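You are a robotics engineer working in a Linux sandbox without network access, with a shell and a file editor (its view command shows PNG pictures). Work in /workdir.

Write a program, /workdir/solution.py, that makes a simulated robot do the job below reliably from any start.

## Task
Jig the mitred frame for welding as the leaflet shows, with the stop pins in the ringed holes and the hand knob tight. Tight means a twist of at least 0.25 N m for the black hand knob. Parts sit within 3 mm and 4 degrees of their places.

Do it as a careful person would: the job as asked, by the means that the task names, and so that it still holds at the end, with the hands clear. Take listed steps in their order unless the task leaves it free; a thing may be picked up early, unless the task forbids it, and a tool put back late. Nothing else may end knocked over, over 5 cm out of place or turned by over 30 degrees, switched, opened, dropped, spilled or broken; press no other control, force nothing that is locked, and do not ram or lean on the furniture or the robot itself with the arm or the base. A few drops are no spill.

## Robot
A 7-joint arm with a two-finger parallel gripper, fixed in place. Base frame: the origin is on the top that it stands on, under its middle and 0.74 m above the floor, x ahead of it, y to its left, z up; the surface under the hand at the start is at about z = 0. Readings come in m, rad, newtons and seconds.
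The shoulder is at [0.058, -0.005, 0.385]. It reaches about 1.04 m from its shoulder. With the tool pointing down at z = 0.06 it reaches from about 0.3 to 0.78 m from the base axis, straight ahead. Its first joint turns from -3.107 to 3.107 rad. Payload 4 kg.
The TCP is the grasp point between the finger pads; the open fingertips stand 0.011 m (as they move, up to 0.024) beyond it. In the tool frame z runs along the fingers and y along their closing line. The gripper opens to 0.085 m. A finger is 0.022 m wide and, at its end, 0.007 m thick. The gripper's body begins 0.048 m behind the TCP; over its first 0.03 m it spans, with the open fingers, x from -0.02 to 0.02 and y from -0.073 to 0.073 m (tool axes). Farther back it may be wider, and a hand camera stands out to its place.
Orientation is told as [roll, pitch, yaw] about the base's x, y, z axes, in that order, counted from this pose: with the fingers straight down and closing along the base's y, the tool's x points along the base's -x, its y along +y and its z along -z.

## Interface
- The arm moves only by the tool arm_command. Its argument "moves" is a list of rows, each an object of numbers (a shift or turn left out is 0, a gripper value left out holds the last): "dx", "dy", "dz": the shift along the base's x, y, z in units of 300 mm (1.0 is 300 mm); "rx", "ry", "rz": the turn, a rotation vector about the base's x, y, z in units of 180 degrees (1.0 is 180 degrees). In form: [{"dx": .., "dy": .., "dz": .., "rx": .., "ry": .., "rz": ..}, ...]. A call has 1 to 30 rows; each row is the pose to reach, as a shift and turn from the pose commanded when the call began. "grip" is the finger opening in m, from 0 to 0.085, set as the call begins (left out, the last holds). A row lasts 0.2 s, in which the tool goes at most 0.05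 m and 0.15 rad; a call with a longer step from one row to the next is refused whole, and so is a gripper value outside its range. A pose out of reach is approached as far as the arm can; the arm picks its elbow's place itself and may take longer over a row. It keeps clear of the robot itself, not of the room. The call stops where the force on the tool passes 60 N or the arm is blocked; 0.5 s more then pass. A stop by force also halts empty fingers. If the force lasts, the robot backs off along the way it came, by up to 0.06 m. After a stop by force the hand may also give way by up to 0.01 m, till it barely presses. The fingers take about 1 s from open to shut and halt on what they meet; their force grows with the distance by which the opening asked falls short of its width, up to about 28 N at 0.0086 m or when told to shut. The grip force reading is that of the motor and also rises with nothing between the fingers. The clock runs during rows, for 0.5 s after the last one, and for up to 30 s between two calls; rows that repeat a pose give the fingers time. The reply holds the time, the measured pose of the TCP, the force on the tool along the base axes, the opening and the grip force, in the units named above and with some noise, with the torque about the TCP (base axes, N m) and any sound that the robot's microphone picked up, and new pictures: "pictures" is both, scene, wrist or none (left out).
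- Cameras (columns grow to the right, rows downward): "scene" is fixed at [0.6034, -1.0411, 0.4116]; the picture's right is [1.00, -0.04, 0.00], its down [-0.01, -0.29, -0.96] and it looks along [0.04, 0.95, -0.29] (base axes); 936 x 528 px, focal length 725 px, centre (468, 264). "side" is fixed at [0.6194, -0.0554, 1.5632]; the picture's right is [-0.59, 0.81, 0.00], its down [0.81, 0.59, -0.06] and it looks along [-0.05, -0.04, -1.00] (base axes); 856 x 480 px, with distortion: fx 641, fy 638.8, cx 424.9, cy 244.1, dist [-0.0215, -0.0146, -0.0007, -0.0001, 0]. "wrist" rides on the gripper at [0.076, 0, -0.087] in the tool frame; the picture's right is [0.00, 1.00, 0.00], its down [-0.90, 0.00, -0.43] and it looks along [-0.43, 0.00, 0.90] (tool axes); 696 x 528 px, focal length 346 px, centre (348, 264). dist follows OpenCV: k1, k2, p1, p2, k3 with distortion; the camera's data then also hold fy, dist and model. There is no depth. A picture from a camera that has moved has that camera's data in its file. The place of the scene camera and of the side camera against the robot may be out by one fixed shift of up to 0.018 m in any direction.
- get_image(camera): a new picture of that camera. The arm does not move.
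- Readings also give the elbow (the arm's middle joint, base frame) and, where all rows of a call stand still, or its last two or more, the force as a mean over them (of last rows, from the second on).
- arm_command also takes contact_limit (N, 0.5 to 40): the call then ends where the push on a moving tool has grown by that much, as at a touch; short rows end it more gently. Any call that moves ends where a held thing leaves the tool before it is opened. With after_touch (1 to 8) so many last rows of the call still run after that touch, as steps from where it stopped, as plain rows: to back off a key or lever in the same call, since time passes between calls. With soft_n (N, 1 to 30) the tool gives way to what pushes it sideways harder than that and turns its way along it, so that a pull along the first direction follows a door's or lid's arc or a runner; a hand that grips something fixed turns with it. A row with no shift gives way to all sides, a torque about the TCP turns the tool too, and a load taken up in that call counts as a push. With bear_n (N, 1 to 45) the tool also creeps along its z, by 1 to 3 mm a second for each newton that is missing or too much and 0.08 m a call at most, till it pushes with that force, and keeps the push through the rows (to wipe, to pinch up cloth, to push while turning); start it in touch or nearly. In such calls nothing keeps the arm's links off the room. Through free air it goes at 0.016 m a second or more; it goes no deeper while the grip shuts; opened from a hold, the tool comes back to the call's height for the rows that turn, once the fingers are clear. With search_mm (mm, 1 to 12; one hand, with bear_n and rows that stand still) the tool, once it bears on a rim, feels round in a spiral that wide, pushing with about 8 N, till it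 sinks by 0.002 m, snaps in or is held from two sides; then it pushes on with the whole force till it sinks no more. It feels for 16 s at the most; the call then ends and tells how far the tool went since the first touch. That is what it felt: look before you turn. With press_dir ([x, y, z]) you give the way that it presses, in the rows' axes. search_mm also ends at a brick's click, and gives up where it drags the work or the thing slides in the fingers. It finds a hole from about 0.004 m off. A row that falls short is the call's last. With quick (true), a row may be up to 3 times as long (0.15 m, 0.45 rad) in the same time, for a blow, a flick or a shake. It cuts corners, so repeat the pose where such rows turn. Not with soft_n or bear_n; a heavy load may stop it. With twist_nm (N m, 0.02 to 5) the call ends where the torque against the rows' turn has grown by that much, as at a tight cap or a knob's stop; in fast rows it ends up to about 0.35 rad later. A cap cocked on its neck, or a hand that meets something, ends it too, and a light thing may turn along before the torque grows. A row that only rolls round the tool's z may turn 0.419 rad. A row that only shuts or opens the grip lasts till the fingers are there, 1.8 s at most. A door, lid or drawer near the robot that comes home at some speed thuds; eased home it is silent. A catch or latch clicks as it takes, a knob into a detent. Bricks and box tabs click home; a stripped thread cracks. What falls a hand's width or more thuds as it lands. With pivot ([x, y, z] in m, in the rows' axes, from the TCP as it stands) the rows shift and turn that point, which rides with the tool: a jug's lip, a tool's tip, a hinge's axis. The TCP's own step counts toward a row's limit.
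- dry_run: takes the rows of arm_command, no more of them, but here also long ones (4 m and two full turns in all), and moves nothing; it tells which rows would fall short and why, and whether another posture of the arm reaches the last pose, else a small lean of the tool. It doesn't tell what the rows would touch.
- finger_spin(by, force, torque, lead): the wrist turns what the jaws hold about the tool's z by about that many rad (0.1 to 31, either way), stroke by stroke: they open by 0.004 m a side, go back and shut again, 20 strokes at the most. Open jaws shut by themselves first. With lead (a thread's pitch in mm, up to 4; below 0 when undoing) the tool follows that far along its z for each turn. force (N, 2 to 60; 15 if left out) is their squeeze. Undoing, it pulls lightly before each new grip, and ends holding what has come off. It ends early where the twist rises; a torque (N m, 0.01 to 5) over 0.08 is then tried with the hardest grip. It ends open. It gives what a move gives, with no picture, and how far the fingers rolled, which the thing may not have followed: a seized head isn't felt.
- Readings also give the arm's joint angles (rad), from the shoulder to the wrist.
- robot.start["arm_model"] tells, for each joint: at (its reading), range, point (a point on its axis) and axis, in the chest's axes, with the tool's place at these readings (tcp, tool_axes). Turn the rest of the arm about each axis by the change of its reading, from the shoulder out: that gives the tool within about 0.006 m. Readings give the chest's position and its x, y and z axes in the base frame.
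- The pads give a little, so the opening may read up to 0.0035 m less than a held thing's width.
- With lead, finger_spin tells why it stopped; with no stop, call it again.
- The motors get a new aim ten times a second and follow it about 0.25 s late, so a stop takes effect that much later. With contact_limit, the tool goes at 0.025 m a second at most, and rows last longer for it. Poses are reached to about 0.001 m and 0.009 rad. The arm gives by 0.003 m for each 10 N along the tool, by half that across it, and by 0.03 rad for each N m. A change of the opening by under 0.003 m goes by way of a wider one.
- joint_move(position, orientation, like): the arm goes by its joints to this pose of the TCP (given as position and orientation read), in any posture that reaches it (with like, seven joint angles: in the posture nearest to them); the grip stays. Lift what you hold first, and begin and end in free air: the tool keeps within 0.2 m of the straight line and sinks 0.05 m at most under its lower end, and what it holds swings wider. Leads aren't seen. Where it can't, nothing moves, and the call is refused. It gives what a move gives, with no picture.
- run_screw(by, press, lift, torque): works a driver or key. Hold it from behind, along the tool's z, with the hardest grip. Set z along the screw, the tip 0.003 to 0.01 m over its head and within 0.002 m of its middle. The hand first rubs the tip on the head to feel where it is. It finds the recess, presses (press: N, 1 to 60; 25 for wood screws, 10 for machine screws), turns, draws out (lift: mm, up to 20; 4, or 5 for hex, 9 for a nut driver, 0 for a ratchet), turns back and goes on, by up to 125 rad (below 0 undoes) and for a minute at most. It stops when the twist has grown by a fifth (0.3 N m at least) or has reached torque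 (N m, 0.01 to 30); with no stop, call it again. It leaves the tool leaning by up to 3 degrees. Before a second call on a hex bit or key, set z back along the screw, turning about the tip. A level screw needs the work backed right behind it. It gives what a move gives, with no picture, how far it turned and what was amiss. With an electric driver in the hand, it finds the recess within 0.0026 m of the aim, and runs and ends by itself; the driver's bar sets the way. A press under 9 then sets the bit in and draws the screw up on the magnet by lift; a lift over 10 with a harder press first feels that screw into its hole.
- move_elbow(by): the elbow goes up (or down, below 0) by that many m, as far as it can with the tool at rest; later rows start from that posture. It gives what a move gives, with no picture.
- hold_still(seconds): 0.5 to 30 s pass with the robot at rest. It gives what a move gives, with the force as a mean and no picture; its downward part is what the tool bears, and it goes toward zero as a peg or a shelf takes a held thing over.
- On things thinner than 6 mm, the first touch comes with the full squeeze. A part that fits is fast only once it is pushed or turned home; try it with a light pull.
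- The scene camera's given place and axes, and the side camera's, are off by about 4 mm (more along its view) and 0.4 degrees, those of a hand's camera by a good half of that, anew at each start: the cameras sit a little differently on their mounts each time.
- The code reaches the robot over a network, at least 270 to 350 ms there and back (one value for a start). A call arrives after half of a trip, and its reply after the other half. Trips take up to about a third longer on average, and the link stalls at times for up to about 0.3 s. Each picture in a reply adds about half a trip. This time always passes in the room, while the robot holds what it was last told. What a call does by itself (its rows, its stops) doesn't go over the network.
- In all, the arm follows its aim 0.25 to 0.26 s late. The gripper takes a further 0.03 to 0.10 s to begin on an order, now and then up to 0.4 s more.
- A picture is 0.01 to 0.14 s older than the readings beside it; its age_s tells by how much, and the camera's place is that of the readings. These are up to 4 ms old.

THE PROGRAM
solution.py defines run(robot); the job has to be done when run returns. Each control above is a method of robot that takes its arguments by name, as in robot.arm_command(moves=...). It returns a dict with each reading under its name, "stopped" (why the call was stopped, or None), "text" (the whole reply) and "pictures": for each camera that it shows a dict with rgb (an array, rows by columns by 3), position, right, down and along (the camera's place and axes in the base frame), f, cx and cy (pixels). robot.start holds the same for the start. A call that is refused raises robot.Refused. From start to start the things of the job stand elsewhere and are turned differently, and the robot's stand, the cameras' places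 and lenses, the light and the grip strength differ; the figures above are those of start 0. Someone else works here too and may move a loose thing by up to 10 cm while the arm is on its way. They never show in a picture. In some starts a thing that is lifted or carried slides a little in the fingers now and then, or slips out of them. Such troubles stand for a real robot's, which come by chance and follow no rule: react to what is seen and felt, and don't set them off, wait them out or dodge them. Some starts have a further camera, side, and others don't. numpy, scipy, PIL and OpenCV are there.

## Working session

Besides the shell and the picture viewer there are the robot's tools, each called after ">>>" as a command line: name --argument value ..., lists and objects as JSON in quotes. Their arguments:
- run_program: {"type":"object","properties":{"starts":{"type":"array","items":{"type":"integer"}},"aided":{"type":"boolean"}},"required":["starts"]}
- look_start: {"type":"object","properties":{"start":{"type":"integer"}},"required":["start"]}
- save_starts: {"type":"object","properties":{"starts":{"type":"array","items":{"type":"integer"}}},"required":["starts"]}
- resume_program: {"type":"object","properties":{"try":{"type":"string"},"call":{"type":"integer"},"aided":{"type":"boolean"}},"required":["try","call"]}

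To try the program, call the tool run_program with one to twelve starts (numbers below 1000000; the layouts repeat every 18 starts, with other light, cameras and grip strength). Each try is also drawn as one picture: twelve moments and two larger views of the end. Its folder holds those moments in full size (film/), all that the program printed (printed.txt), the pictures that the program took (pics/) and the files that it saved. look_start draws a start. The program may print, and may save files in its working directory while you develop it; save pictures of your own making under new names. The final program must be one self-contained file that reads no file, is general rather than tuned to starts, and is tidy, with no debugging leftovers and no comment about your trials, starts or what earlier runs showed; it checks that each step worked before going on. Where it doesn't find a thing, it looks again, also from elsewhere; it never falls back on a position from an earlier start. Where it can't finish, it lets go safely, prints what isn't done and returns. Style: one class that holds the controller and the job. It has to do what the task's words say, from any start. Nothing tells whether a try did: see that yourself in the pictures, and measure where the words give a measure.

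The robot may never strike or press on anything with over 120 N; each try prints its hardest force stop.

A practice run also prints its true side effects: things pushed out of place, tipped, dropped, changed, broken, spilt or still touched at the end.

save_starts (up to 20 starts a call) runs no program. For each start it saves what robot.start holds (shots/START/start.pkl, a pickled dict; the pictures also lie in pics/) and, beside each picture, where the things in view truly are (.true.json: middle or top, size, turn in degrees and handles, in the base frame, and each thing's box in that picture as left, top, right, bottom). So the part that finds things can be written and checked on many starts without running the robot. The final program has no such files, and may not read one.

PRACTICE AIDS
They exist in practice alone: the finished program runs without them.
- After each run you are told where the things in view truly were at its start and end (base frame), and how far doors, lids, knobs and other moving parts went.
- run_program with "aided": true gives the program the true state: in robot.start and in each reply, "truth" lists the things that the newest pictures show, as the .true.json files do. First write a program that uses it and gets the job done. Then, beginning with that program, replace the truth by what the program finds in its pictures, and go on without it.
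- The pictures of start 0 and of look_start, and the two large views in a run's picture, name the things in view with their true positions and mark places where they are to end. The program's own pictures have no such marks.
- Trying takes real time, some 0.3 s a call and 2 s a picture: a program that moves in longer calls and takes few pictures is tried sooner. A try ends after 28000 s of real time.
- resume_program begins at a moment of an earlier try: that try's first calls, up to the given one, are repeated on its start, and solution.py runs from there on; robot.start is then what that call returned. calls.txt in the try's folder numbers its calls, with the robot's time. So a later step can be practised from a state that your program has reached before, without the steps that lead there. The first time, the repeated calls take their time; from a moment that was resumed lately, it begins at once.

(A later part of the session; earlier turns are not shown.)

```bash
cd /workdir && cat src/c_class.py src/e_move.py src/f_look.py
```

```text
class Trouble(Exception):
    """A step didn't go as planned."""


class FrameJigger:
    """Drives the arm, keeps a model of the bench, and does the job."""

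    def __init__(self, robot):
        self.robot = robot
        self.reading = robot.start
        picture = robot.start['pictures']['wrist']
        axes = Rotation.from_matrix(np.column_stack([picture[k] for k in ('right', 'down', 'along')]))
        self.mount = inverse(self.pose) @ frame(axes.as_matrix(), picture['position'])
        self.tint = None
        self.plate = None
        self.table = 0.0
        self.fixtures = {'stand': STAND}
        self.parts = []
        self.failures = []
        self.held = None
        self.hold = None
        self.width = None
        self.engaged = False
        self.scans = 0

    @property
    def pose(self):
        """The measured pose of the TCP."""
        axes = Rotation.from_euler('xyz', self.reading['orientation']).as_matrix()
        return frame(axes, self.reading['position']) @ DOWN

    # ------------------------------------------------------------ moving

    def call(self, control, **arguments):
        """Use one of the robot's controls and keep its readings. Gives why it was stopped, if it was."""
        try:
            self.reading = getattr(self.robot, control)(**arguments)
        except self.robot.Refused as refusal:
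            raise Trouble(f'{control} was refused: {refusal}') from None
        stopped = self.reading['stopped']
        if self.held and ('left the tool' in (stopped or '') or not self.grips(self.held)):
            part, self.held = self.held, None
            part.pose, part.lost = self.pose @ self.hold, True
            raise Trouble(f'the {part.kind} slipped from the fingers')
        if control != 'move_elbow' and any(key.startswith('out of reach') for key in self.reading):
            raise Trouble('the arm fell short')
        return stopped

    def grips(self, part):
        return abs(self.reading['width'] - self.width) < HANDLING[part.kind].play

    def rows(self, poses):
        """The rows that lead through these poses; turns go on past half a circle without a jump."""
        steps = np.array([difference(self.pose, pose) for pose in poses])
        for last, step in zip(steps[:, 3:], steps[1:, 3:]):
            if np.linalg.norm(step - last) > np.pi:
                step -= 2 * np.pi * unit(step)
        return [dict(zip(('dx', 'dy', 'dz', 'rx', 'ry', 'rz'), row)) for row in (steps / np.repeat((0.3, np.pi), 3)).tolist()]

    def follow(self, poses, **options):
        return self.call('arm_command', moves=self.rows(poses), **options)

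    def line(self, target, stride=0.015, **options):
        """Go straight to a pose near by. Gives why the move was stopped, if it was."""
        step, count = difference(self.pose, target), min(1 + int(effort(self.pose, target) / stride), 29)
        return self.follow([moved(self.pose, step * min(i / count, 1)) for i in range(1, max(count, 2) + 1)], **options)

    def settle(self, target, tolerance=0.0007):
        """Trim away the arm's tracking error."""
        for gain in (1.0, 0.8, 0.7, 0.6, 0.6):
            error = difference(self.pose, target)
            if np.linalg.norm(error * (1, 1, 0.5, 0.06, 0.06, 0.08)) < tolerance:
                return
            self.line(moved(self.pose, gain * error))

    def creep(self, target):
        """Go to a pose by a way that should be free, and stop at any touch."""
        while True:
            share = min(1.0, 0.022 / max(effort(self.pose, target), 1e-6))
            if self.line(moved(self.pose, difference(self.pose, target) * share), contact_limit=6):
                return effort(self.pose, target) < 0.003
            if share == 1.0:
                return True

    def open_to(self, opening):
        self.follow([self.pose] * 2, grip=opening)

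    def moving_points(self, opening=None):
        """The skin of the hand and of what it holds, in the tool frame."""
        points = hand_skin(round(self.reading['width'] if opening is None else opening, 3))
        if self.held:
            points = np.r_[points, np.insert(apply(self.hold, MODELS[self.held.kind].skin), 3, 0, 1)]
        return points

    def room(self, poses, points, solids):
        """The least clearance of points that ride through these poses."""
        cloud = np.vstack([np.c_[apply(pose, points[:, :3]), points[:, 3]] for pose in poses])
        return clearance(cloud, solids, self.table)

    def route(self, target, points):
        """The polar corners of a free way to the target: up, round the robot, and down. None if there is none."""
        start, end, solids = polar(self.pose), polar(target), self.solids()
        tightest = min(self.room([self.pose], points, solids), self.room([target], points, solids))
        for extra, tucked in product((0, 0.02, 0.04, 0.07, 0.11, 0.16, 0.22, 0.28), (False, True)):
            stops = np.array([start, start, start, end, end, end])
            stops[1:5, 2] = max(start[2], end[2]) + extra
            if tucked:
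                stops[2:4, 1], stops[2:4, 3:5] = np.clip(min(start[1], end[1]), 0.3, 0.36), 0
            legs = [leg(a, b, 0.016) for a, b in zip(stops, stops[1:])]
            if effort(self.pose, target) < 0.02 and tightest > 0:
                return stops[[0, -1]]
            if (np.isfinite(strain(np.array(sum(legs[1:], []))[::-1][:-4])).all()
                    and self.room(sum(legs[1:4], []), points, solids) > 0.012
                    and self.room(legs[0] + legs[4], points, solids) > min(0.008, tightest - 0.001)):
                return stops
        return None

    def sweep(self, stops, **options):
        """Drive through polar corners, easing into each."""
        stride, batch = (0.034 if self.held else 0.043), []
        for start, end in zip(stops, stops[1:]):
            pieces = np.linspace(start, end, 2 + len(leg(start, end, stride, True)) // 26)
            for poses in (leg(a, b, stride, True) for a, b in zip(pieces, pieces[1:]) if np.abs(a - b).max() > 1e-4):
                if len(batch) + len(poses) > 28:
                    self.drive(batch, **options)
                    batch = []
                batch += poses
        self.drive(batch or [self.pose], **options)

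    def drive(self, poses, **options):
        stopped = self.follow(poses + poses[-1:], **options)
        if stopped:
            raise Trouble(f'a free move was stopped: {stopped}')

    def travel(self, target, opening=None):
        stops = self.route(target, np.r_[self.moving_points(), self.moving_points(opening)] if opening else self.moving_points())
        if stops is None:
            raise Trouble('no free way was found')
        self.sweep(stops, **({} if opening is None else {'grip': opening}))

    def feasible(self, stops):
        """Whether the robot itself expects to get through these polar places."""
        poses = [pose for a, b in zip([polar(self.pose), *stops], stops) if np.abs(a - b).max() > 1e-4 for pose in leg(a, b, 0.12)]
        try:
            return not poses or 'would fall short' not in self.robot.dry_run(moves=self.rows(poses[:30]))
        except self.robot.Refused:
            return True

    def unwind(self, place):
        """Rise over everything and go by the joints to a high polar place, with the elbow up and the wrist unturned."""
        rise = polar(self.pose)
        rise[2] = place[2]
        rise[1], rise[3:5] = np.clip(rise[1], 0.26, 0.6), rise[3:5] * (rise[3] > 0)
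        self.line(shift(z=np.clip(0.2 - self.pose[2, 3], 0, 0.1)) @ self.pose, 0.03)
        with suppress(Trouble):
            self.sweep([polar(self.pose), rise], grip=0.0)
        pose = from_polar(*place)
        if self.call('joint_move', position=pose[:3, 3].tolist(), like=[float(place[0]), 0.1, 0, 1.9, 0, 1.1, 0],
                     orientation=Rotation.from_matrix((pose @ DOWN)[:3, :3]).as_euler('xyz').tolist()):
            raise Trouble('the arm could not unwind')

    def keep_posture(self):
        """Keep the elbow up and the wrist unturned, as the reach is reckoned for that."""
        if abs(np.prod(np.sin(self.reading['joint angles'][1:3]))) > 0.2:
            self.call('move_elbow', by=0.2)
        joints = self.reading['joint angles']
        if abs(joints[4]) > 1.9 or abs(joints[2]) > 1.6:
            self.unwind([np.clip(polar(self.pose)[0], -1.1, 1.1), 0.34, 0.375, 0, 0, 0])
    # ------------------------------------------------------------ looking

    def take_view(self):
        self.follow([self.pose], pictures='wrist')
        picture = self.reading['pictures']['wrist']
        view = SimpleNamespace(rgb=picture['rgb'], hand=self.pose, f=picture['f'],
                               centre=np.array([picture['cx'], picture['cy']]), opening=self.reading['width'])
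        if self.tint is not None:
            self.develop(view)
        return view

    def look_at(self, points, span, earlier=(), without=None, rolls=np.radians(np.arange(-135, 136, 45))):
        """Take a view of the points from that far, and from a side that the earlier views lack."""
        centre, solids, options = points.mean(0), self.solids(without), []
        leans = [(0, 0), (0.55, 0), (0.7, 0), (-0.55, 0)] + [0.33 * spin[:2, 0] for spin in spins(8)]
        for lean, roll in product(leans, rolls):
            eye = from_polar(heading(centre - SHOULDER), 0, 0, *lean, roll) @ self.mount
            ray = eye[:3, :3] @ unit(Z - 0.15 * Y)
            eye[:3, 3] = centre - span * ray
            tool = eye @ inverse(self.mount)
            if np.isfinite(strain(tool)):
                x, y, z = apply(inverse(eye), points).T
                hidden = (blocked(eye[:3, 3], points, solids + placed(tool, finger_solids(self.reading['width'])))
                          | (np.abs(x) > 0.93 * z) | (np.abs(y) > 0.7 * z))
                alike = sum(np.exp((ray @ unit(centre - view.eye[:3, 3]) - 1) / 0.1) for view in earlier)
                travel = effort(self.pose, tool) + abs(polar(tool)[5] - polar(self.pose)[5]) / 6
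                options.append((travel + 0.4 * strain(tool) + 1.5 * (1 + ray[2]) + 3 * hidden.mean() + 1.5 * alike, tool))
        for _, tool in sorted(options, key=lambda option: option[0])[:25]:
            if self.room([tool], self.moving_points(), self.solids()) > 0.02:
                stops = self.route(tool, self.moving_points())
                if stops is not None and self.feasible(stops):
                    self.sweep(stops)
                    return self.take_view()
        raise Trouble('no place to look from was found')

    def scan(self):
        """Take views all round the bench from above anything that stands on it, each time from other places."""
        side = 1 if self.pose[1, 3] > 0 else -1
        azimuths = np.radians((-48, -16, 16, 48) if self.scans % 2 else (-64, -32, 0, 32, 64))
        rings = ((0.42, 0.375, -0.15), (0.46, 0.375, 0.45)) if self.scans % 2 else ((0.305, 0.375, 0.0), (0.33, 0.35, 0.57))
        places = [np.array([sense * side * azimuth, *ring[:2], ring[2], 0, 0])
                  for ring, sense in zip(rings, (-1, 1)) for azimuth in azimuths]
        self.scans += 1
        self.unwind(places[0])
        views = []
        for place in places:
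            self.sweep([polar(self.pose), place])
            views.append(self.take_view())
        return views

    def survey(self):
        """Build the model of the bench."""
        self.parts, self.fixtures = [], {'stand': STAND}
        views = self.scan()
        self.tint = table_tint([view.rgb for view in views])
        for view in views:
            self.develop(view)
        self.find_plate(views)
        self.calibrate(views)
        self.find_leaflet(views)
        self.find_bench(views)
        rings = apply(self.plate, np.insert(RINGED_HOLES, 2, 0, 1))
        for roll in np.radians((120, 40, -40, -120)):
            views.append(self.look_at(rings, 0.29, rolls=[roll, 0.75 * roll]))
        self.calibrate(views)
        self.find_rack(views)
        self.seek(views)
        if not any(map(self.lacking, PARTS)):
            self.find_clutter(views)

    def forget(self, part):
        self.parts = [other for other in self.parts if other is not part]

    def forget_missing(self, views):
        """Drop from the model the loose parts whose places the views show to be empty."""
        for part in self.parts:
            share, seen = self.support(views, part.kind, part.pose, part)
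            if part.slot is None and share < 0.6 and seen > 0.5:
                self.forget(part)

    def inspect(self, part):
        """Look at a part's place from two sides and find anew what lies there.

        Gives the part as it was found, or None, and the views.
        """
        shape, views = MODELS[part.kind], []
        points = apply(part.pose, np.vstack(shape.hulls))
        if part.lost:
            points = np.r_[points[:, :2].mean(0), self.table + 0.03] + face(0.08, 0.08, 0)
        for _ in range(2):
            views.append(self.look_at(points, 0.3 if part.lost else 0.2 + 0.3 * np.ptp(shape.skin[:, 0]), views, part))
        self.forget(part)
        self.forget_missing(views)
        known = len(self.parts)
        self.seek(views, part.pose[:2, 3], [part])
        found = [other for other in self.parts[known:] if other.kind == part.kind]
        return min(found, key=lambda other: np.linalg.norm(other.pose[:3, 3] - part.pose[:3, 3]), default=None), views

    def search(self):
        """Look all over the bench for the parts that are missing."""
        views = self.scan()
        self.forget_missing(views)
        self.seek(views)

    def see_held(self):
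        """Measure whether the held part has slid or swung between the fingers."""
        kind, shape, pads = self.held.kind, MODELS[self.held.kind], shift(z=0.012)
        view, = self.sifted([self.take_view()], kind)
        hulls = [apply(inverse(pads) @ self.hold, hull) for hull in shape.hulls]
        best, merit = None, 0.4
        for slide, swing in product((0, 0.007, -0.007), np.radians((0, 12, -12, 28, -28))):
            start = self.pose @ pads @ shift(slide) @ turn(Y * swing)
            pose, share, _ = fit([view], hulls, shape.colour, start, IN_HAND, 0.005, (), self.pose[:3, :3])
            share *= self.support([view], kind, pose @ inverse(pads) @ self.hold)[0]
            if share > merit:
                best, merit = inverse(self.pose) @ pose, share + 0.1
        self.noted2(best, merit)
        if best is not None and np.any(np.abs(difference(pads, best)[[0, 2, 4]]) > (0.0015, 0.002, 0.05)):
            self.hold = best @ inverse(pads) @ self.hold

    def noted2(self, *a):
        pass
```

```bash
cd /workdir && cat src/g_job.py
```

```text
    # ------------------------------------------------------------ handling

    def fits(self, tool, opening, solids, ways):
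        """Whether the open hand has room at a pose and on the given ways out of it."""
        points = hand_skin(round(opening, 3))
        return (self.room([tool], points, solids) > 0.0015
                and self.room([shift(*(way * back)) @ tool for way in ways for back in (0.012, 0.026, 0.04, STAND_OFF)],
                              points, solids) > 0.0015)

    def way_out(self, part, tool, width, solids):
        """The least level shift after which a gripped part can be lifted, as from under the plate's rim."""
        own, hand = np.insert(apply(inverse(tool) @ part.pose, MODELS[part.kind].skin), 3, 0, 1), hand_skin(width)
        beside = [solid for solid in solids if self.room([tool], own, [solid]) > -0.004]
        needed = min(self.room([tool], own, beside), 0.002) - 0.001
        for step in [np.zeros(3)] + [length * spin[:3, 0] for length in (0.005, 0.012, 0.022, 0.035) for spin in spins(12)]:
            slide = [shift(*(step * share)) @ tool for share in (0.3, 0.65, 1)]
            lift = [shift(z=z) @ slide[-1] for z in np.arange(0.007, 0.06, 0.007)]
            if (self.room(lift, own, beside) > needed + 0.0025 and self.room(slide, own, beside) > needed
                    and self.room(slide + lift, hand, solids) > 0.001):
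                return step
        return None

    def grip_costs(self, kind, poses, goals, upright):
        """How poor each grip is for taking a part from each pose to the best of the goals, as the arm's reach goes."""
        how = HANDLING[kind]
        places = np.array(goals)[:, None] @ how.tools
        place_costs = np.where(upright & (places[..., 2, 2] > -0.999), np.inf, strain(places))
        return strain(poses[:, None] @ how.tools) + how.costs + place_costs.min(0), place_costs

    def plan(self, part, goals, upright=False):
        """The easiest grip that suits both the part's place and one of the goals, or None."""
        how, solids = HANDLING[part.kind], self.solids(part)
        starts = part.pose @ how.turns
        costs, place_costs = self.grip_costs(part.kind, starts, goals, upright)
        for failure in self.failures:
            costs += 0.6 * np.exp(-np.sum(((starts[:, None] @ how.tools - failure)[..., :3, :] * (2, 2, 2, 40)) ** 2, (-1, -2)))

        @lru_cache(maxsize=None)
        def goal_for(grip):
            for index in np.argsort(place_costs[:, grip])[:np.isfinite(place_costs[:, grip]).sum()]:
                tool = goals[index] @ how.tools[grip]
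                if self.fits(tool, how.widths[grip] + RELEASE, solids, (Z, -tool[:3, 2])):
                    return goals[index]

        refusals = 0
        for start, grip in zip(*np.unravel_index(np.argsort(costs, None)[:np.isfinite(costs).sum()], costs.shape)):
            tool, width = starts[start] @ how.tools[grip], how.widths[grip]
            before, opening = tool @ shift(z=-STAND_OFF), width + 2 * how.gaps[grip]
            if not (self.fits(tool, opening, solids, [-tool[:3, 2]]) and np.isfinite(strain(before))
                    and self.room([tool], hand_skin(width), solids) > 0.0012 and goal_for(grip) is not None):
                continue
            slide = self.way_out(part, tool, width, solids)
            way = [before, tool, shift(z=0.08) @ tool, shift(z=0.06) @ goal_for(grip) @ how.tools[grip], goal_for(grip) @ how.tools[grip]]
            if slide is not None and self.feasible(polar(np.array(way))):
                return SimpleNamespace(start=starts[start], tool=tool, before=before, width=width, opening=opening,
                                       slide=slide, goal=goal_for(grip))
            refusals += 1
            if refusals > 25:
                break
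        return None

    def reach_for(self, part, views, goals, upright=False):
        """Put the open fingers round a part so that it can be taken to one of the goals. Gives the plan, or None."""
        plan = self.plan(part, goals, upright)
        if plan is None:
            return None
        self.travel(plan.before, plan.opening)
        view = self.take_view()
        pose = self.measure(self.sifted(views + [view], part.kind, part), part.kind, part.pose, self.solids(part), 0.004)[0]
        share, seen = self.support([view], part.kind, part.pose, part)
        if share < 0.75 and seen > 0.2 or np.linalg.norm((pose - part.pose)[:3, 3]) > 0.006:
            raise Trouble(f'the {part.kind} is no longer where it was')
        part.pose = pose
        plan = self.plan(part, goals, upright)
        if plan is None:
            return None
        self.failures.append(plan.tool)
        if effort(self.pose, plan.before) > 0.004 or abs(self.reading['width'] - plan.opening) > 0.002:
            self.travel(plan.before, plan.opening)
        self.settle(plan.before, (plan.opening - plan.width) / 6)
        self.engaged = True
        if not self.creep(plan.tool):
            raise Trouble(f'the fingers met something on the way to the {part.kind}')
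        self.settle(plan.tool)
        self.hold, self.width = inverse(plan.tool) @ plan.start, plan.width
        self.hold[[0, 2], 3] = (inverse(self.pose) @ plan.start)[[0, 2], 3]
        return plan

    def take_hold(self, part):
        self.follow([self.pose], grip=0.0)
        if not self.grips(part):
            raise Trouble(f'the fingers did not close on the {part.kind}')
        self.failures.pop()
        self.held, part.slot = part, None

    def pick(self, part, views, goals, upright=False):
        """Grip and lift a part so that it can be taken to one of the goals. Gives that goal, or None if no grip suits."""
        plan = self.reach_for(part, views, goals, upright)
        if plan is None:
            return None
        self.take_hold(part)
        if plan.slide.any():
            self.creep(shift(*plan.slide) @ shift(z=0.001) @ self.pose)
        if not self.creep(shift(z=0.021) @ self.pose):
            raise Trouble(f'the {part.kind} caught on something')
        self.line(shift(z=0.04) @ self.pose)
        return plan.goal

    def put(self, goal, way_in):
        """Bring the held part down on a goal by touch."""
        kind = self.held.kind
        sag = 0.008 if kind in TUBES else 0.0035

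        def tool_at(outward, up):
            return shift(z=up) @ goal @ shift(y=outward) @ inverse(self.hold)

        def standing_proud():
            return (self.pose @ self.hold)[2, 3] - goal[2, 3]

        self.travel(tool_at(*way_in[0]))
        for _ in range(3 if kind in SEEN_IN_HAND else 1):
            if kind in SEEN_IN_HAND:
                self.see_held()
            self.settle(tool_at(*way_in[0]), 0.0015)
            if all(self.creep(tool_at(*offsets)) for offsets in way_in[1:]):
                self.settle(tool_at(*way_in[-1]), 0.0005)
                self.line(shift(z=-way_in[-1][1] - 0.007) @ self.pose, contact_limit=7)
            if standing_proud() > sag and kind not in TUBES:
                self.follow([self.pose] * 4, bear_n=10, search_mm=4, press_dir=[0, 0, -1])
            if standing_proud() < sag:
                return
            self.line(shift(z=way_in[0][1] - standing_proud()) @ self.pose)
        raise Trouble(f'the {kind} would not go down')

    def nudge(self, part, views, goal):
        """Slide a tube that lies almost in its slot the rest of the way. Gives whether it could be gripped."""
        if self.reach_for(part, views, [goal]) is None:
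            return False
        self.take_hold(part)
        self.settle(goal @ shift(y=-0.0003, z=0.0005) @ inverse(self.hold), 0.0004)
        return True

    def let_go(self):
        """Open the fingers on a part that is down."""
        part, self.held = self.held, None
        part.pose = self.pose @ self.hold
        self.open_to(self.reading['width'] + RELEASE)

    def back_off(self):
        self.engaged = False
        self.creep(self.pose @ shift(z=-0.02))
        self.line(self.pose @ shift(z=0.02 - STAND_OFF))

    def free_spots(self, part):
        """Poses in which a part would rest near by with room all round, and well within reach."""
        shape, solids = MODELS[part.kind], self.solids(part)
        rest = frame(levelled(part.kind, part.pose)[:3, :3])
        if part.kind == 'pin' and rest[2, 2] < 0.5:
            rest = turn(Y * np.pi / 2)
        rest = shift(z=self.table - apply(rest, shape.skin)[:, 2].min()) @ rest
        grid = np.insert(lattice(self.bench.min(0), self.bench.max(0), 0.03), 2, self.table + 0.03, -1).reshape(-1, 3)
        radius = np.hypot(*(grid - SHOULDER)[:, :2].T)
        grid = grid[(inset(self.bench, grid) > 0.1) & (radius > 0.3) & (radius < 0.62) & (distance(grid, solids) > 0.06)]
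        spots, own = [], np.insert(shape.skin, 3, 0, 1)
        for place in grid[np.argsort(np.linalg.norm(grid - part.pose[:3, 3], axis=1))]:
            poses = [shift(*place[:2]) @ spin @ rest for spin in spins(12)]
            spots += [pose for pose in poses if clearance(np.c_[apply(pose, shape.skin), own[:, 3]], solids, -1, 0.04) > 0.035]
            if len(spots) > 60:
                break
        costs = np.array([self.grip_costs(part.kind, spot @ HANDLING[part.kind].turns[::3], self.goals(part.kind), False)[0].min()
                          for spot in spots])
        return [spot @ spin for spot, cost in zip(spots, costs) if cost <= costs.min() + 0.35
                for spin in HANDLING[part.kind].turns[::6]]

    def drag(self, part):
        """Draw a tube that can't be gripped to where it can be, with the shut fingertips on its top."""
        shape, solids, hand = MODELS[part.kind], self.solids(part), hand_skin(0.0)
        own = np.insert(shape.skin + (0, 0, 0.001), 3, 0, 1)
        needed = min(self.room([part.pose], own, solids), 0.004) - 0.0015
        options = []
        ways = [spin[:3, 0] for spin in spins(24)]
        if part.kind == 'pin':
            ways = [way for way in ways if abs(way @ part.pose[:3, 2]) > 0.96]
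        for length, way in product((0.03, 0.05, 0.08, 0.12, 0.17, 0.23), ways):
            step = length * way
            path = [shift(*(step * share)) @ part.pose for share in np.linspace(0, 1, 2 + int(length / 0.012))]
            end = path[-1][:3, 3]
            radius, gap = np.hypot(*(end - SHOULDER)[:2]), distance(apply(path[-1], 0.4 * shape.core), solids).min()
            if inset(self.bench, end) > 0.1 and self.room(path, own, solids) > needed:
                options.append((length + 6 * max(radius - 0.68, 0.3 - radius, 0) + 12 * max(0.042 - gap, 0), step))
        top = apply(part.pose, shape.skin)[:, 2].max()
        for _, step in sorted(options, key=lambda option: option[0])[:8]:
            presses = []
            for out, roll, across in product(np.arange(-0.6, 0.7, 0.075), np.radians(np.arange(-150, 151, 15)), (0, 0.007, -0.007)):
                spot = np.r_[part.pose[:2, 3] + across * part.pose[:2, 1] * (part.kind != 'pin'), top]
                axes = frame(from_polar(heading(spot - SHOULDER), 0, 0, out, 0, roll)[:3, :3])
                tips = apply(axes, hand[:, :3])
                tool = shift(*(spot - tips[tips[:, 2] < tips[:, 2].min() + 0.0008].mean(0))) @ axes
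                presses.append((strain(tool) + strain(shift(*step) @ tool) + 30 * abs(across), tool))
            for cost, tool in sorted(presses, key=lambda press: press[0])[:150]:
                path = [shift(*(step * share)) @ tool for share in np.linspace(0, 1, 8)]
                if (np.isfinite(cost) and self.room(path + [shift(z=z) @ tool for z in (0.015, 0.03)], hand, solids) > 0.003
                        and self.feasible(polar(np.array([shift(z=0.03) @ tool, tool, path[-1]])))):
                    self.travel(shift(z=0.03) @ tool, 0.0)
                    self.settle(shift(z=0.03) @ tool)
                    if not self.line(shift(z=-0.036) @ self.pose, contact_limit=5):
                        raise Trouble(f'the {part.kind} was not under the fingers')
                    self.line(shift(*step) @ self.pose, 0.007, bear_n=8, press_dir=[0, 0, -1])
                    part.pose = shift(*(self.pose - tool)[:2, 3]) @ part.pose
                    self.line(shift(z=0.04) @ self.pose)
                    return
        raise Trouble(f'the {part.kind} can be neither gripped nor drawn out')

    # ------------------------------------------------------------ the job

    def slot_pose(self, kind, slot):
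        return self.plate @ HANDLING[kind].slots[slot]

    def open_slots(self, kind):
        taken = [part.slot for part in self.parts if part.kind == kind]
        return [slot for slot in range(MODELS[kind].count) if slot not in taken]

    def goals(self, kind):
        return [self.slot_pose(kind, slot) @ spin for slot in self.open_slots(kind) for spin in HANDLING[kind].slot_turns]

    def slot_of(self, kind, pose):
        """The open slot in which a part at this pose sits, or None. The knob counts only once it was felt to be tight."""
        for slot in self.open_slots(kind) if kind != 'knob' else ():
            error = inverse(self.slot_pose(kind, slot)) @ pose
            aligned = error[2, 2] if kind == 'pin' else abs(error[1, 1]) if kind == 'bridge' else error[1, 1]
            if np.all(np.abs(error[:3, 3]) < HANDLING[kind].leeway) and aligned > 0.9985:
                return slot
        return None

    def fetch(self, kind):
        """Take one more part of a kind to its place, or make it easier to take."""
        loose = [part for part in self.parts if part.kind == kind and part.slot is None]
        if not loose:
            return self.search()
        chosen = min(loose, key=lambda part: (part.put_off, part.pose[2, 3] < self.plate[2, 3],
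                                              np.linalg.norm((part.pose - self.pose)[:3, 3])))
        part, views = self.inspect(chosen)
        if part is None or part.slot is not None:
            return
        if kind == 'knob' and self.on_stud(part):
            if self.reach_for(part, views, [part.pose], True) is None:
                raise Trouble('the knob is out of reach')
            return self.tighten(part)
        goal = min(self.goals(kind), key=lambda goal: effort(part.pose, goal))
        if not (kind in TUBES and effort(part.pose, goal) < 0.012 and self.nudge(part, views, goal)):
            goal = self.pick(part, views, self.goals(kind), upright=kind == 'knob')
            if goal is None:
                part.put_off = True
                if chosen.put_off or len(loose) == 1:
                    self.move_aside(part, views)
                return
            self.put(goal, HANDLING[kind].way_in)
        self.let_go()
        if kind == 'knob':
            return self.tighten(part)
        self.back_off()
        part.pose, part.slot = goal, self.slot_of(kind, goal)
        if kind != 'pin':
            self.check(part)

    def move_aside(self, part, views):
        """Bring a part to where it can be gripped as its slot needs."""
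        part.put_off = True
        goal = self.pick(part, views, self.free_spots(part))
        if goal is None:
            return self.drag(part)
        self.put(goal, SET_DOWN)
        self.let_go()
        self.back_off()

    def lay_out(self):
        """Move aside what the finished frame would wall in."""
        for part in [part for part in self.parts if part.kind in ('bridge', 'knob')]:
            self.fixtures['frame'] = [solid for kind in PARTS[:3] for slot in range(MODELS[kind].count)
                                      for solid in placed(self.slot_pose(kind, slot), MODELS[kind].solids)]
            loose, self.parts = self.parts, [part]
            walled_in = self.plan(part, self.free_spots(part)) is None
            self.parts = loose
            del self.fixtures['frame']
            if walled_in:
                part, views = self.inspect(part)
                if part:
                    self.move_aside(part, views)

    def check(self, part):
        """Look closely at a fitted part, and count it as loose unless it sits in its slot."""
        shape = MODELS[part.kind]
        views = [self.look_at(apply(part.pose, np.vstack(shape.hulls)), 0.17 + 0.25 * np.ptp(shape.skin[:, 0]), (), part)]
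        part.pose, share, _ = self.measure_flat(self.sifted(views, part.kind, part), part.kind, part.pose, self.solids(part))
        part.share = share
        part.slot = None
        if share > 0.5:
            part.slot = self.slot_of(part.kind, part.pose)

    def verify(self):
        """Look over all that is fitted, and look closely at whatever seems not to sit in its slot."""
        views = []
        for _ in range(2):
            views.append(self.look_at(apply(self.plate, face(0.15, 0.1, 0.02)), 0.27, views))
        for part in [part for part in self.parts if part.slot is not None]:
            pose, share, seen = self.measure_flat(self.sifted(views, part.kind, part), part.kind, part.pose, self.solids(part))
            off = np.abs(apply(inverse(self.slot_pose(part.kind, part.slot)), pose[:3, 3]))
            self.noted(part, pose, share, off, self.support(views, part.kind, pose, part))
            slack = 1.3 if self.open_slots('bridge') else 2.2
            if seen > 0.15 and (share < 0.4 or np.any(off > np.multiply(slack, HANDLING[part.kind].leeway))):
                self.inspect(part)

    def noted(self, *a):
        pass

    def on_stud(self, knob):
        place = apply(inverse(self.plate), knob.pose[:3, 3])
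        return np.hypot(*place[:2]) < 0.004 and place[2] > KNOB_HOME - 0.006

    def tighten(self, knob):
        """Run the knob, which stands between the open fingers, down the stud until it is tight."""
        for _ in range(6):
            stopped = self.call('finger_spin', by=25, force=20, torque=0.5, lead=1.25)
            if stopped:
                break
        knob.pose = self.pose @ self.hold
        self.back_off()
        if 'twist' not in (stopped or '') or abs(knob.pose[2, 3] - self.plate[2, 3] - KNOB_HOME) > 0.005:
            raise Trouble('the knob did not come tight')
        knob.pose, knob.slot = self.plate @ shift(z=KNOB_HOME), 0

    def recover(self):
        """Get the hand empty and clear, and find what was dropped."""
        if self.held:
            self.line(shift(z=0.03) @ self.pose, contact_limit=10)
            if self.held.kind in SEEN_IN_HAND:
                self.see_held()
            self.held.pose = self.pose @ self.hold
            spots = np.array(self.free_spots(self.held))
            self.put(spots[np.argmin(strain(spots @ inverse(self.hold)))], SET_DOWN)
            self.let_go()
        elif self.engaged and self.reading['finger_force'] > 5:
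            self.open_to(min(self.reading['width'] + RELEASE, 0.085))
        if self.engaged:
            self.back_off()
        for part in [part for part in self.parts if part.lost]:
            self.inspect(part)
        self.keep_posture()

    def attempt(self, step, *arguments):
        """Carry out a step, anew after any trouble."""
        for _ in range(TRIES):
            try:
                self.recover()
                return step(*arguments)
            except Trouble as trouble:
                print(f'{trouble}; trying again')
        raise Trouble('a step kept going wrong')

    def do_job(self):
        self.attempt(self.survey)
        self.attempt(self.lay_out)
        kind = PARTS[0]
        for _ in range(STEPS):
            if not self.open_slots('knob'):
                return
            if self.open_slots(kind):
                self.attempt(self.fetch, kind)
            else:
                self.attempt(self.verify)
                kind = next(filter(self.open_slots, PARTS))
        raise Trouble('too many steps were needed')

    def withdraw(self):
        """Leave the hand empty and well above the bench."""
        with suppress(Trouble):
            self.recover()
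        with suppress(Trouble):
            if self.held:
                self.line(shift(z=-0.25) @ self.pose, contact_limit=5)
                self.let_go()
            self.creep(shift(z=0.03) @ self.pose)
            self.line(shift(z=max(0.25 - self.pose[2, 3], 0)) @ self.pose, 0.03)

    def run(self):
        try:
            self.do_job()
        except Trouble as trouble:
            print(f'Giving up: {trouble}.')
        self.withdraw()
        undone = [f'{len(self.open_slots(kind))} {kind}' for kind in PARTS if self.open_slots(kind)]
        print(f'Not fitted: {", ".join(undone)}.' if undone else 'The frame is jigged and the knob is tight.')


def run(robot):
    FrameJigger(robot).run()
```

```bash
cd /workdir && cat src/b_vision.py src/d_see.py
```

```text
# ---------------------------------------------------------------- vision

def log_colours(rgb):
    """Log red/green, log blue/green and log green: the first two don't change with shade."""
    red, green, blue = np.moveaxis(np.log(cv2.GaussianBlur(rgb.astype(np.float32), (0, 0), 0.7) + 6), -1, 0)
    return red - green, blue - green, green


def table_tint(pictures):
    """The commonest tint among the well lit pixels, which is that of the table."""
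    redness, blueness, light = np.concatenate([np.reshape(log_colours(rgb[::4, ::4]), (3, -1)) for rgb in pictures], 1)
    tints = np.c_[redness, blueness][light > np.log(70)]
    counts, reds, blues = np.histogram2d(*tints.T, bins=50, range=((-0.4, 0.6), (-0.8, 0.2)))
    i, j = np.unravel_index(np.argmax(cv2.blur(counts, (3, 3))), counts.shape)
    return np.median(tints[np.hypot(*(tints - (reds[i], blues[j])).T) < 0.08], 0)


def colour_maps(rgb, tint):
    """For each colour of thing a mask of its pixels, and a map that falls off at its edges."""
    redness, blueness, light = log_colours(rgb)
    glare = (rgb[..., 1] > 244) & (blueness < min(-0.08, tint[1] + 0.15))
    lit, white = light > np.log(22), light > np.log(225)
    redness, blueness = redness - tint[0], blueness - tint[1]
    table = (np.hypot(redness, blueness) < 0.07) & (light > np.log(60))
    light = light - (np.median(light[table]) if table.sum() > 2000 else np.log(160))
    grey = (blueness > 0.12) & (redness < -0.045)
    brass = ((blueness < -0.16) | glare) & (redness < 0.28) & lit
    masks = {'table': table, 'brass': brass | (binary_fill_holes(brass) & white), 'steel': grey & (light > -0.7),
             'black': grey | (light < -1.3), 'pale': grey & (light > -0.35),
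             'red': (redness > 0.33) & (blueness > -0.3) & lit, 'ring': (blueness < 0.13) & (light > -0.7),
             'brown': (blueness > 0.055) & (np.abs(redness - 0.05) < 0.12) & (light > -1.5)}
    greyness = np.clip(blueness / 0.25, 0, 1)
    return masks, dict(masks, steel=np.float16(greyness + 1.5 * light), black=np.float16(greyness - 1.2 * light),
                       red=np.float16(masks['red'] * np.clip(2 + light, 0, 1.5)))


def project(view, points):
    """Pixel places and depths of points; those behind the camera land far outside the picture."""
    local = apply(inverse(view.eye), points)
    depth = local[..., 2:]
    return np.where(depth > 0.01, view.centre + view.f * local[..., :2] / np.maximum(depth, 0.01), -1e5), depth[..., 0]


def sample(image, pixels):
    """The nearest pixels' values, and 0 outside the picture."""
    u, v = np.moveaxis(np.rint(pixels).astype(int), -1, 0)
    inside = (u >= 0) & (u < image.shape[1]) & (v >= 0) & (v < image.shape[0])
    return image[np.where(inside, v, 0), np.where(inside, u, 0)] * inside


def covered(view, solids, grow=2):
    """The pixels that the solids cover."""
    mask = np.zeros(view.rgb.shape[:2], np.uint8)
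    for solid in solids:
        pixels, depth = project(view, skin([solid], max(solid[1].max() / 4, 0.008)))
        if (depth > 0.01).sum() > 2:
            cv2.fillConvexPoly(mask, cv2.convexHull(np.rint(pixels[depth > 0.01]).astype(np.int32)), 1)
    return cv2.dilate(mask, np.ones((2 * grow + 1, 2 * grow + 1), np.uint8)) > 0


def apart(view, solids):
    """The view with the pixels that show the solids left out."""
    return SimpleNamespace(**{**vars(view), 'clear': view.clear & ~covered(view, solids, 1)})


def votes(view, colour, lookalikes, screens):
    """+1 where a pixel has the colour, -1 where it hasn't, and 0 where it can't tell."""
    coloured = view.masks[colour]
    unsure = ~view.clear | covered(view, lookalikes) | (covered(view, screens) & ~coloured)
    return np.where(unsure, 0, np.where(coloured, 1, -1)).astype(np.int8)


def evidence(views, ballots, points):
    """The mean vote, from -1 to 1, of the views that can tell about each point."""
    cast = np.array([sample(ballot, project(view, points)[0]) for view, ballot in zip(views, ballots)])
    return cast.sum(0) / np.maximum(np.abs(cast).sum(0), 1)


def ring_centres(view, height):
    """Where the yellow rings in a view lie, if they lie at that height."""
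    contours, links = cv2.findContours(view.masks['brass'].astype(np.uint8), cv2.RETR_CCOMP, cv2.CHAIN_APPROX_NONE)
    centres = []
    for contour, link in zip(contours, links[0] if contours else ()):
        if link[2] >= 0:
            rays = np.c_[(contour[:, 0] - view.centre) / view.f, np.ones(len(contour))] @ view.eye[:3, :3].T
            rim = view.eye[:2, 3] + rays[:, :2] * (height - view.eye[2, 3]) / rays[:, 2:]
            if np.abs(np.hypot(*(rim - rim.mean(0)).T) - 0.0165).max() < 0.004:
                centres.append(rim.mean(0))
    return centres


def lattice(low, high, cell):
    """A grid of level places, indexed by x and then y."""
    return np.stack(np.meshgrid(*(np.arange(a, b, cell) for a, b in zip(low, high)), indexing='ij'), -1)


def inset(polygon, places):
    """How far inside a convex polygon the places lie."""
    outward = unit((np.roll(polygon, -1, 0) - polygon)[:, ::-1] * (1, -1))
    return np.min(np.sum(polygon * outward, 1) - places[..., :2] @ outward.T, -1)


def footprints(views, ballots, size, heights, area, near=None, cell=0.003):
    """Yield level poses in the area, best first, at which a prism of that size and span of heights fits the votes."""
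    low, high = area.min(0), area.max(0)
    if near is not None:
        low, high = np.clip(near - 0.17, low, high), np.clip(near + 0.17, low, high)
    grid = lattice(low - size[0] / 2, high + size[0] / 2, cell)
    found = np.min([evidence(views, ballots, np.insert(grid, 2, z, -1)) for z in heights], 0)
    half = np.array(size) / 2
    stride = max(1, int(half[1] / cell / 4) + 1)
    seeds = np.argwhere(cv2.blur(found, (2 * stride + 1,) * 2)[::stride, ::stride] > 0.3) * stride
    seeds = seeds[inset(area, grid[seeds[:, 0], seeds[:, 1]]) > 0.035]
    along, across = np.linspace(-1, 1, 4 + int(half[0] / half[1])), np.linspace(-1, 1, 4)
    inside = np.array(list(product(along, across))) * (half - min(0.35 * half[1], 0.007))
    around = np.array([(a, s) for a in along for s in (-1, 1)] + [(s, a) for a in 2 * list(across) for s in (-1, 1)])
    around = np.where(np.abs(around) == 1, around * (half + 0.008), around * half)
    yaws = np.linspace(0, np.pi, 1 if size[0] == size[1] else int(half[0] / 0.0025), endpoint=False)
    scores = np.zeros((len(seeds), len(yaws)))
    for i, yaw in enumerate(yaws):
        axes = turn(Z * yaw)[:2, :2].T / cell
        scores[:, i] = (sample(found.T, seeds[:, None] + inside @ axes).mean(1)
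                        - 0.7 * np.maximum(sample(found.T, seeds[:, None] + around @ axes), 0).mean(1))
    places = grid[seeds[:, 0], seeds[:, 1]]
    while scores.size and scores.max() > 0.35:
        seed, i = np.unravel_index(scores.argmax(), scores.shape)
        pose = shift(*places[seed]) @ turn(Z * yaws[i])
        scores[(np.abs((places - places[seed]) @ pose[:2, :2]) < half + 0.005).all(1)] = 0
        yield pose


def outline(view, hulls, pose, spacing=3.0):
    """Points along the outline of a thing in the picture, and the outward pixel normals there."""
    shapes = []
    for hull in hulls:
        corners = apply(pose, hull)
        pixels, depth = project(view, corners)
        if depth.min() < 0.011:
            return np.zeros((0, 3)), np.zeros((0, 2))
        order = cv2.convexHull(pixels.astype(np.float32), returnPoints=False)[:, 0]
        order = np.r_[order, order[0]]
        sides = np.diff(pixels[order], axis=0)
        shapes.append((corners[order], pixels[order][:-1], np.hypot(*sides.T), unit(sides[:, ::-1] * (1, -1))))
    points, normals = [], []
    for shape in shapes:
        corners, _, lengths, outward = shape
        run = np.r_[0, np.cumsum(lengths)]
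        at = np.arange(spacing / 2, run[-1], max(spacing, run[-1] / 400))
        side = np.searchsorted(run, at) - 1
        here = corners[side] + ((at - run[side]) / lengths[side])[:, None] * (corners[side + 1] - corners[side])
        free = np.ones(len(at), bool)
        for other in shapes:
            if other is not shape:
                free &= ((project(view, here)[0][:, None] - other[1]) * other[3]).sum(-1).max(1) > 1.5
        points.append(here[free])
        normals.append(outward[side][free])
    return np.vstack(points), np.vstack(normals)


def edges(view, hulls, colour, pose, reach, screens):
    """Seek the real edge across the expected outline.

    Gives the visible outline points, the direction in space in which each shows a shift, how far
    off the edge was found (nan where none was), the size of a pixel there, and the visible share.
    """
    points, normals = outline(view, hulls, pose)
    pixels, depth = project(view, points)
    seen = sample(view.clear, pixels - 4 * normals) & sample(view.clear, pixels + 4 * normals)
    seen[seen] = ~blocked(view.eye[:3, 3], points[seen], screens)
    points, normals, pixels, grain = points[seen], normals[seen], pixels[seen], depth[seen] / view.f
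    if not seen.any():
        return points, points, grain, grain, 0.0

    def profile(image, offsets):
        places = pixels[:, None] + offsets[..., None] * normals[:, None]
        return map_coordinates(image, (places[..., 1], places[..., 0]), np.float32, order=1, mode='nearest')

    span = max(2.5, reach / np.median(grain))
    offsets = np.arange(-span - 2.5, span + 2.75, 0.5)
    level = profile(view.maps[colour].astype(np.float32), offsets[None])
    drop = (level[:, :-10] + level[:, 2:-8] - level[:, 8:-2] - level[:, 10:]) / 2
    best = np.argmax(drop * (1 - 0.35 * np.abs(offsets[5:-5]) / span), 1)
    found = drop[np.arange(len(best)), best] > 0.5
    offset = offsets[5:-5][best]
    near = np.arange(-2.5, 2.6, 0.5)
    for _ in range(2):
        colours = np.stack([profile(view.rgb[..., c], offset[:, None] + near) for c in range(3)], -1)
        change = unit(colours[:, -3:].sum(1) - colours[:, :3].sum(1))
        slope = np.maximum(np.sum(np.diff(colours, axis=1) * change[:, None], -1), 1e-3) ** 2
        offset = offset + slope @ (near[1:] - 0.25) / slope.sum(1)
    lean = np.sum(normals * (pixels - view.centre), 1) / view.f
    directions = np.c_[normals, -lean] @ view.eye[:3, :3].T
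    return points, directions, np.where(found, offset * grain, np.nan), grain, seen.mean()


def robust_step(rows, misses, grain, reach, spread, so_far):
    """The least squares step for edge misses, blind to outliers and held by a prior of that spread."""
    found = np.isfinite(misses)
    rows, misses, noise = rows[found], misses[found], 1.5 * grain[found]
    width, step = np.maximum(reach / 3, 0.7 * grain[found]), np.zeros(len(spread))
    for _ in range(4):
        weighted = rows.T / (noise ** 2 * (1 + ((misses - rows @ step) / width) ** 2) ** 2)
        step = np.linalg.solve(weighted @ rows + np.diag(spread ** -2.0), weighted @ misses - so_far / spread ** 2)
    return step


def fit(views, hulls, colour, pose, spread, reach=0.006, screens=(), axes=np.eye(3)):
    """Fit a thing's outline to the pictures; spread is the prior on its shift and turn along the axes.

    Gives the pose, the share of the visible outline that lies on edges, and how many views' worth was visible.
    """
    total, spread = np.zeros(6), np.array(spread, float)
    for within in np.geomspace(reach, 0.0015, 5):
        found = [edges(view, hulls, colour, pose, within, screens) for view in views]
        points, directions, misses, grain = (np.concatenate([one[i] for one in found]) for i in range(4))
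        rows = np.c_[directions @ axes, np.cross(points - pose[:3, 3], directions) @ axes]
        step = robust_step(rows, misses, grain, within, spread, total)
        total += step
        pose = moved(pose, np.r_[axes @ step[:3], axes @ step[3:]])
    on_edge = 1 / (1 + ((np.nan_to_num(misses, nan=1.0) - rows @ step) / np.maximum(1.5 * grain, 0.0012)) ** 4)
    return pose, on_edge.sum() / max(len(on_edge), 1), sum(one[4] for one in found)



def by_mitres(views, hulls, pose, screens):
    """A tube's pose moved onto its two mitred ends, which show more sharply than its rounded sides."""
    found = [edges(view, hulls, 'steel', pose, 0.003, screens) for view in views]
    points, directions, misses = (np.concatenate([one[i] for one in found]) for i in range(3))
    x, y, _ = apply(inverse(pose), points).T
    ends = [(x * end > 0) & (np.abs(y) < 0.008) & np.isfinite(misses) for end in (1, -1)]
    if min(map(np.sum, ends)) < 4:
        return pose
    front, back = (np.median(misses[end] / (directions[end] @ pose[:3, 0])) for end in ends)
    return pose @ shift((front + back) / 2, (back - front) / 2)
    # ------------------------------------------------------------ seeing

    def located(self, without=None):
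        """The parts that lie at a known place, bar one."""
        return [part for part in self.parts if part is not without and part is not self.held and not part.lost]

    def solids(self, without=None):
        """All that is known to stand on the bench, bar one part."""
        return sum(self.fixtures.values(), []) + [
            solid for part in self.located(without) for solid in placed(part.pose, MODELS[part.kind].solids)]

    def develop(self, view):
        """Give a view its camera pose, its colour maps and the mask of what the fingers leave clear."""
        view.eye = view.hand @ self.mount
        view.masks, view.maps = colour_maps(view.rgb, self.tint)
        view.clear = ~covered(view, placed(view.hand, finger_solids(view.opening)), 4)
        view.clear[[0, -1]] = view.clear[:, [0, -1]] = False

    def find_plate(self, views):
        """Match the pattern of the ringed holes to the rings in the views."""
        centres = np.reshape([centre for view in views for centre in ring_centres(view, PLATE_TOP)], (-1, 2))
        best = 3.0
        for yaw in np.radians(np.arange(0, 180, 1.5) if len(centres) else []):
            pattern = RINGED_HOLES @ turn(Z * yaw)[:2, :2].T
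            places = (centres[:, None] - pattern).reshape(-1, 2)
            misses = np.linalg.norm((places[:, None] + pattern)[:, :, None] - centres, axis=-1).min(-1)
            scores = np.exp(-(misses / 0.008) ** 2).sum(1)
            if scores.max() > best:
                best, pose = scores.max(), shift(*places[scores.argmax()], PLATE_TOP) @ turn(Z * yaw)
                self.plate = pose if pose[:2, 1] @ pose[:2, 3] > 0 else pose @ turn(Z * np.pi)
        if self.plate is None:
            raise Trouble('the plate was not found')

    def calibrate(self, views):
        """Refine the plate's pose and the camera's mounting together, on the rings."""
        spread, total = np.r_[0.01, 0.01, 0.002, 0.05, [0.002] * 3, [0.004] * 3], np.zeros(10)
        screens = STAND + self.fixtures.get('leaflet', [])
        for reach in (0.004, 0.003, 0.002, 0.0015, 0.0015):
            rows, misses, grains = [], [], []
            for view in views:
                points, directions, miss, grain, _ = edges(view, MODELS['plate'].hulls, 'ring', self.plate, reach, screens)
                axes = view.eye[:3, :3]
                rows.append(np.c_[directions, np.cross(points - self.plate[:3, 3], directions)[:, 2],
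                                  -directions @ axes, -np.cross(points - view.eye[:3, 3], directions) @ axes])
                misses.append(miss)
                grains.append(grain)
            step = robust_step(np.vstack(rows), np.hstack(misses), np.hstack(grains), reach, spread, total)
            total += step
            self.plate = moved(self.plate, np.r_[step[:3], 0, 0, step[3]])
            self.mount = self.mount @ shift(*step[4:7]) @ turn(step[7:])
            for view in views:
                view.eye = view.hand @ self.mount
        self.table = self.plate[2, 3] - PLATE_TOP
        self.fixtures['plate'] = placed(self.plate, MODELS['plate'].solids)

    def find_leaflet(self, views):
        """Find the leaflet, which leans behind the plate."""
        bench = self.plate @ shift(z=-PLATE_TOP)
        ballots = [votes(view, 'pale', STAND + self.fixtures['plate'], []) for view in views]
        ticks = np.linspace(-1, 1, 6)
        inside = np.array([(0.198 * x, 0.14 * y, 0) for x in ticks for y in ticks])
        around = np.array([(0.225 * x, 0.167 * y, 0) for x in ticks for y in ticks if max(abs(x), abs(y)) == 1])
        places = np.array(list(product(np.arange(-0.5, 0.5, 0.015), np.arange(0.15, 0.5, 0.015), [0])))
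        guesses = []
        for yaw in np.radians(np.arange(-30, 31, 4)):
            points = apply(turn(Z * yaw) @ LEAFLET_FACE, np.r_[inside, around])
            found = evidence(views, ballots, apply(bench, places[:, None] + points))
            scores = found[:, :len(inside)].mean(1) - found[:, len(inside):].mean(1)
            guesses.append((scores.max(), bench @ shift(*places[scores.argmax()]) @ turn(Z * yaw)))
        score, pose = max(guesses, key=lambda guess: guess[0])
        if score < 0.6:
            raise Trouble('the leaflet was not found')
        self.leaflet = fit(views, MODELS['leaflet'].hulls, 'pale', pose, LEVEL, 0.015, self.fixtures['plate'])[0]
        self.fixtures['leaflet'] = placed(self.leaflet, MODELS['leaflet'].solids)

    def find_bench(self, views):
        """Outline the table top. A wall rises from its edge behind the leaflet."""
        grid = np.insert(lattice((-0.3, -1.2), (1.3, 1.2), 0.01), 2, self.table, -1)
        ballots = [votes(view, 'table', [], self.solids()) for view in views]
        wood = cv2.morphologyEx(np.uint8(evidence(views, ballots, grid) > 0.3), cv2.MORPH_OPEN, np.ones((3, 3)))
        bench = self.plate @ shift(z=-PLATE_TOP)
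        under = distance(grid, placed(bench, [box((-0.25, -0.2, -0.01), (0.25, 0.2, 0.01))])) < 0
        labels = cv2.connectedComponents(wood | under)[1]
        top = grid[labels == labels[under][0]]
        self.bench = cv2.convexHull(np.float32(top[:, :2]))[:, 0]
        wall = apply(inverse(bench), top)[:, 1].max() - 0.01
        self.fixtures['wall'] = placed(bench, [box((-1.5, wall, 0), (1.5, wall + 0.3, 1.2))])

    def lookalikes(self, colour, without=None, rings=True):
        """What is known to have this colour, bar one part."""
        solids = [solid for part in self.located(without) if colour in (MODELS[part.kind].colour, 'black')
                  for solid in placed(part.pose, MODELS[part.kind].solids)]
        if rings and colour == 'brass':
            solids += placed(self.plate, [post(0.017, -0.001, 0, *hole) for hole in RINGED_HOLES])
        return solids

    def sifted(self, views, kind, without=None, rings=True):
        """The views less the places where a part would merge with a thing of its own colour. Tubes keep a dark seam."""
        if kind in TUBES:
            return views
        return [apart(view, self.lookalikes(MODELS[kind].colour, without, rings)) for view in views]

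    def ballots(self, views, colour):
        """The views' votes for a further thing of this colour; the look of what is already known doesn't count."""
        screens = [solid for solid in self.solids() if solid is not self.fixtures['wall'][0]]
        greys = [solid for name, solids in self.fixtures.items() for solid in solids
                 if name == 'leaflet' or name != 'wall' and colour not in ('brass', 'red')]
        return [votes(view, colour, self.lookalikes(colour) + greys, screens) for view in views]

    def measure_flat(self, views, kind, pose, screens):
        """Fit a part without changing its height or tilt."""
        shape = MODELS[kind]
        pose, share, seen = fit(views, shape.hulls, shape.colour, pose, LEVEL, 0.005, screens)
        return by_mitres(views, shape.hulls, pose, screens) if kind in TUBES else pose, share, seen

    def measure(self, views, kind, pose, screens, reach=0.007):
        """Fit a part as lying flat on what is under it, unless a tilted pose suits the pictures clearly better."""
        shape = MODELS[kind]
        free = fit(views, shape.hulls, shape.colour, pose, FREE, reach, screens)
        flat = levelled(kind, free[0])
        tilted = np.ptp(apply(free[0], shape.core) - apply(flat, shape.core), axis=0).max() > 0.004
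        lowest = apply(flat, shape.skin)[:, 2].min() - self.table
        floor = min(shape.floors, key=lambda z: abs(z - lowest))
        flat = self.measure_flat(views, kind, shift(z=floor - lowest) @ flat, screens)
        sunk = apply(free[0], shape.skin)[:, 2].min() < self.table - 0.005
        return free if flat[1] < 0.7 and free[1] > flat[1] + (0.15 if tilted else 0.3) and not sunk else flat

    def lacking(self, kind):
        return MODELS[kind].count - sum(part.kind == kind for part in self.parts)

    def candidates(self, views, ballots, kind, near):
        """Rough poses at which the votes suggest a part, on the table or on the plate."""
        top = apply(self.plate, 1.12 * face(0.175, 0.125, 0)[[0, 2, 3, 1]])[:, :2]
        for (size, heights, rests), (area, floor) in product(RESTS[kind], ((self.bench, 0), (top, PLATE_TOP))):
            places = footprints(views, ballots, size, np.add(heights, self.table + floor), area, near)
            for place, rest in product(islice(places, self.lacking(kind) + 3), rests):
                yield shift(z=self.table + floor) @ place @ rest

    def seek(self, views, near=None, guesses=()):
        """Add to the model the parts that it lacks and that the views show, anywhere or near a place."""
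        for kind in filter(self.lacking, PARTS):
            shape, screens, finds = MODELS[kind], self.solids(), []
            ballots, sifted = self.ballots(views, shape.colour), self.sifted(views, kind)
            starts = [guess.pose for guess in guesses if guess.kind == kind] + list(self.candidates(views, ballots, kind, near))
            slots = [self.slot_pose(kind, slot) for slot in self.open_slots(kind)]
            starts += [pose for pose in slots if self.support(views, kind, pose)[0] > 0.8]
            beyond = shape.core.mean(0) + np.outer((-1, 1), X * np.ptp(shape.core[:, 0]) * 0.85)
            for start in starts:
                pose, share, _ = self.measure(sifted, kind, start, screens)
                overrun = np.maximum(evidence(views, ballots, apply(pose, beyond)), 0).mean() * (kind != 'pin')
                finds.append((share * self.support(views, kind, pose)[0] - 0.6 * overrun, pose))
            for merit, pose in sorted(finds, key=lambda find: -find[0]):
                if self.lacking(kind) and merit > 0.35 and np.mean(distance(apply(pose, shape.core), self.solids()) < 0) < 0.3:
                    share, seen = self.support(self.sifted(views, kind, rings=False), kind, pose)
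                    if share > 0.75 and seen > 0.4:
                        self.parts.append(SimpleNamespace(kind=kind, pose=pose, slot=self.slot_of(kind, pose), lost=False, put_off=False, share=merit))
        for part in self.parts:
            if part.kind == 'bridge' and 0.013 < part.pose[2, 3] - self.table < 0.021:
                self.fixtures.setdefault('cradle', placed(part.pose, CRADLE))

    def support(self, views, kind, pose, without=None):
        """The share of the visible core of a part at this pose that has its colour, and how many views' worth is visible."""
        core, hits = apply(pose, MODELS[kind].core), []
        for view in views:
            pixels = project(view, core)[0]
            visible = sample(view.clear, pixels) & ~blocked(view.eye[:3, 3], core, self.solids(without))
            hits += list(sample(view.masks[MODELS[kind].colour], pixels)[visible])
        return np.mean(hits or 0), len(hits) / len(core)

    def find_rack(self, views):
        ballots = self.ballots(views, 'brown')
        size, heights, (rest,) = RESTS['rack'][0]
        for place in islice(footprints(views, ballots, size, heights, self.bench, cell=0.005), 3):
            pose, share, _ = fit(views, MODELS['rack'].hulls, 'brown', shift(z=self.table) @ place @ rest, LEVEL, 0.012,
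                                 self.solids())
            if share > 0.35:
                self.fixtures['rack'] = placed(pose, MODELS['rack'].solids)
                return


    def find_clutter(self, views):
        """Box whatever else lies on the table, so that it is left alone."""
        grid = np.insert(lattice(self.bench.min(0), self.bench.max(0), 0.004), 2, self.table + 0.008, -1)
        ballots = [votes(view, 'table', [], STAND) for view in views]
        other = ((evidence(views, ballots, grid) < -0.9) & (inset(self.bench, grid) > 0.03)
                 & (distance(grid, self.solids()) > 0.05))
        count, labels = cv2.connectedComponents(cv2.morphologyEx(np.uint8(other), cv2.MORPH_OPEN, np.ones((3, 3))))
        self.fixtures['clutter'] = []
        for blob in (grid[labels == label] for label in range(1, count)):
            centre, size, angle = cv2.minAreaRect(np.float32(blob[:, :2]))
            if len(blob) > 40 and max(size) < 0.2:
                pose = shift(*centre, self.table + 0.011) @ turn(Z * np.radians(angle))
                self.fixtures['clutter'].append((pose, np.r_[np.divide(size, 2) + 0.004, 0.011], 0.0))
```

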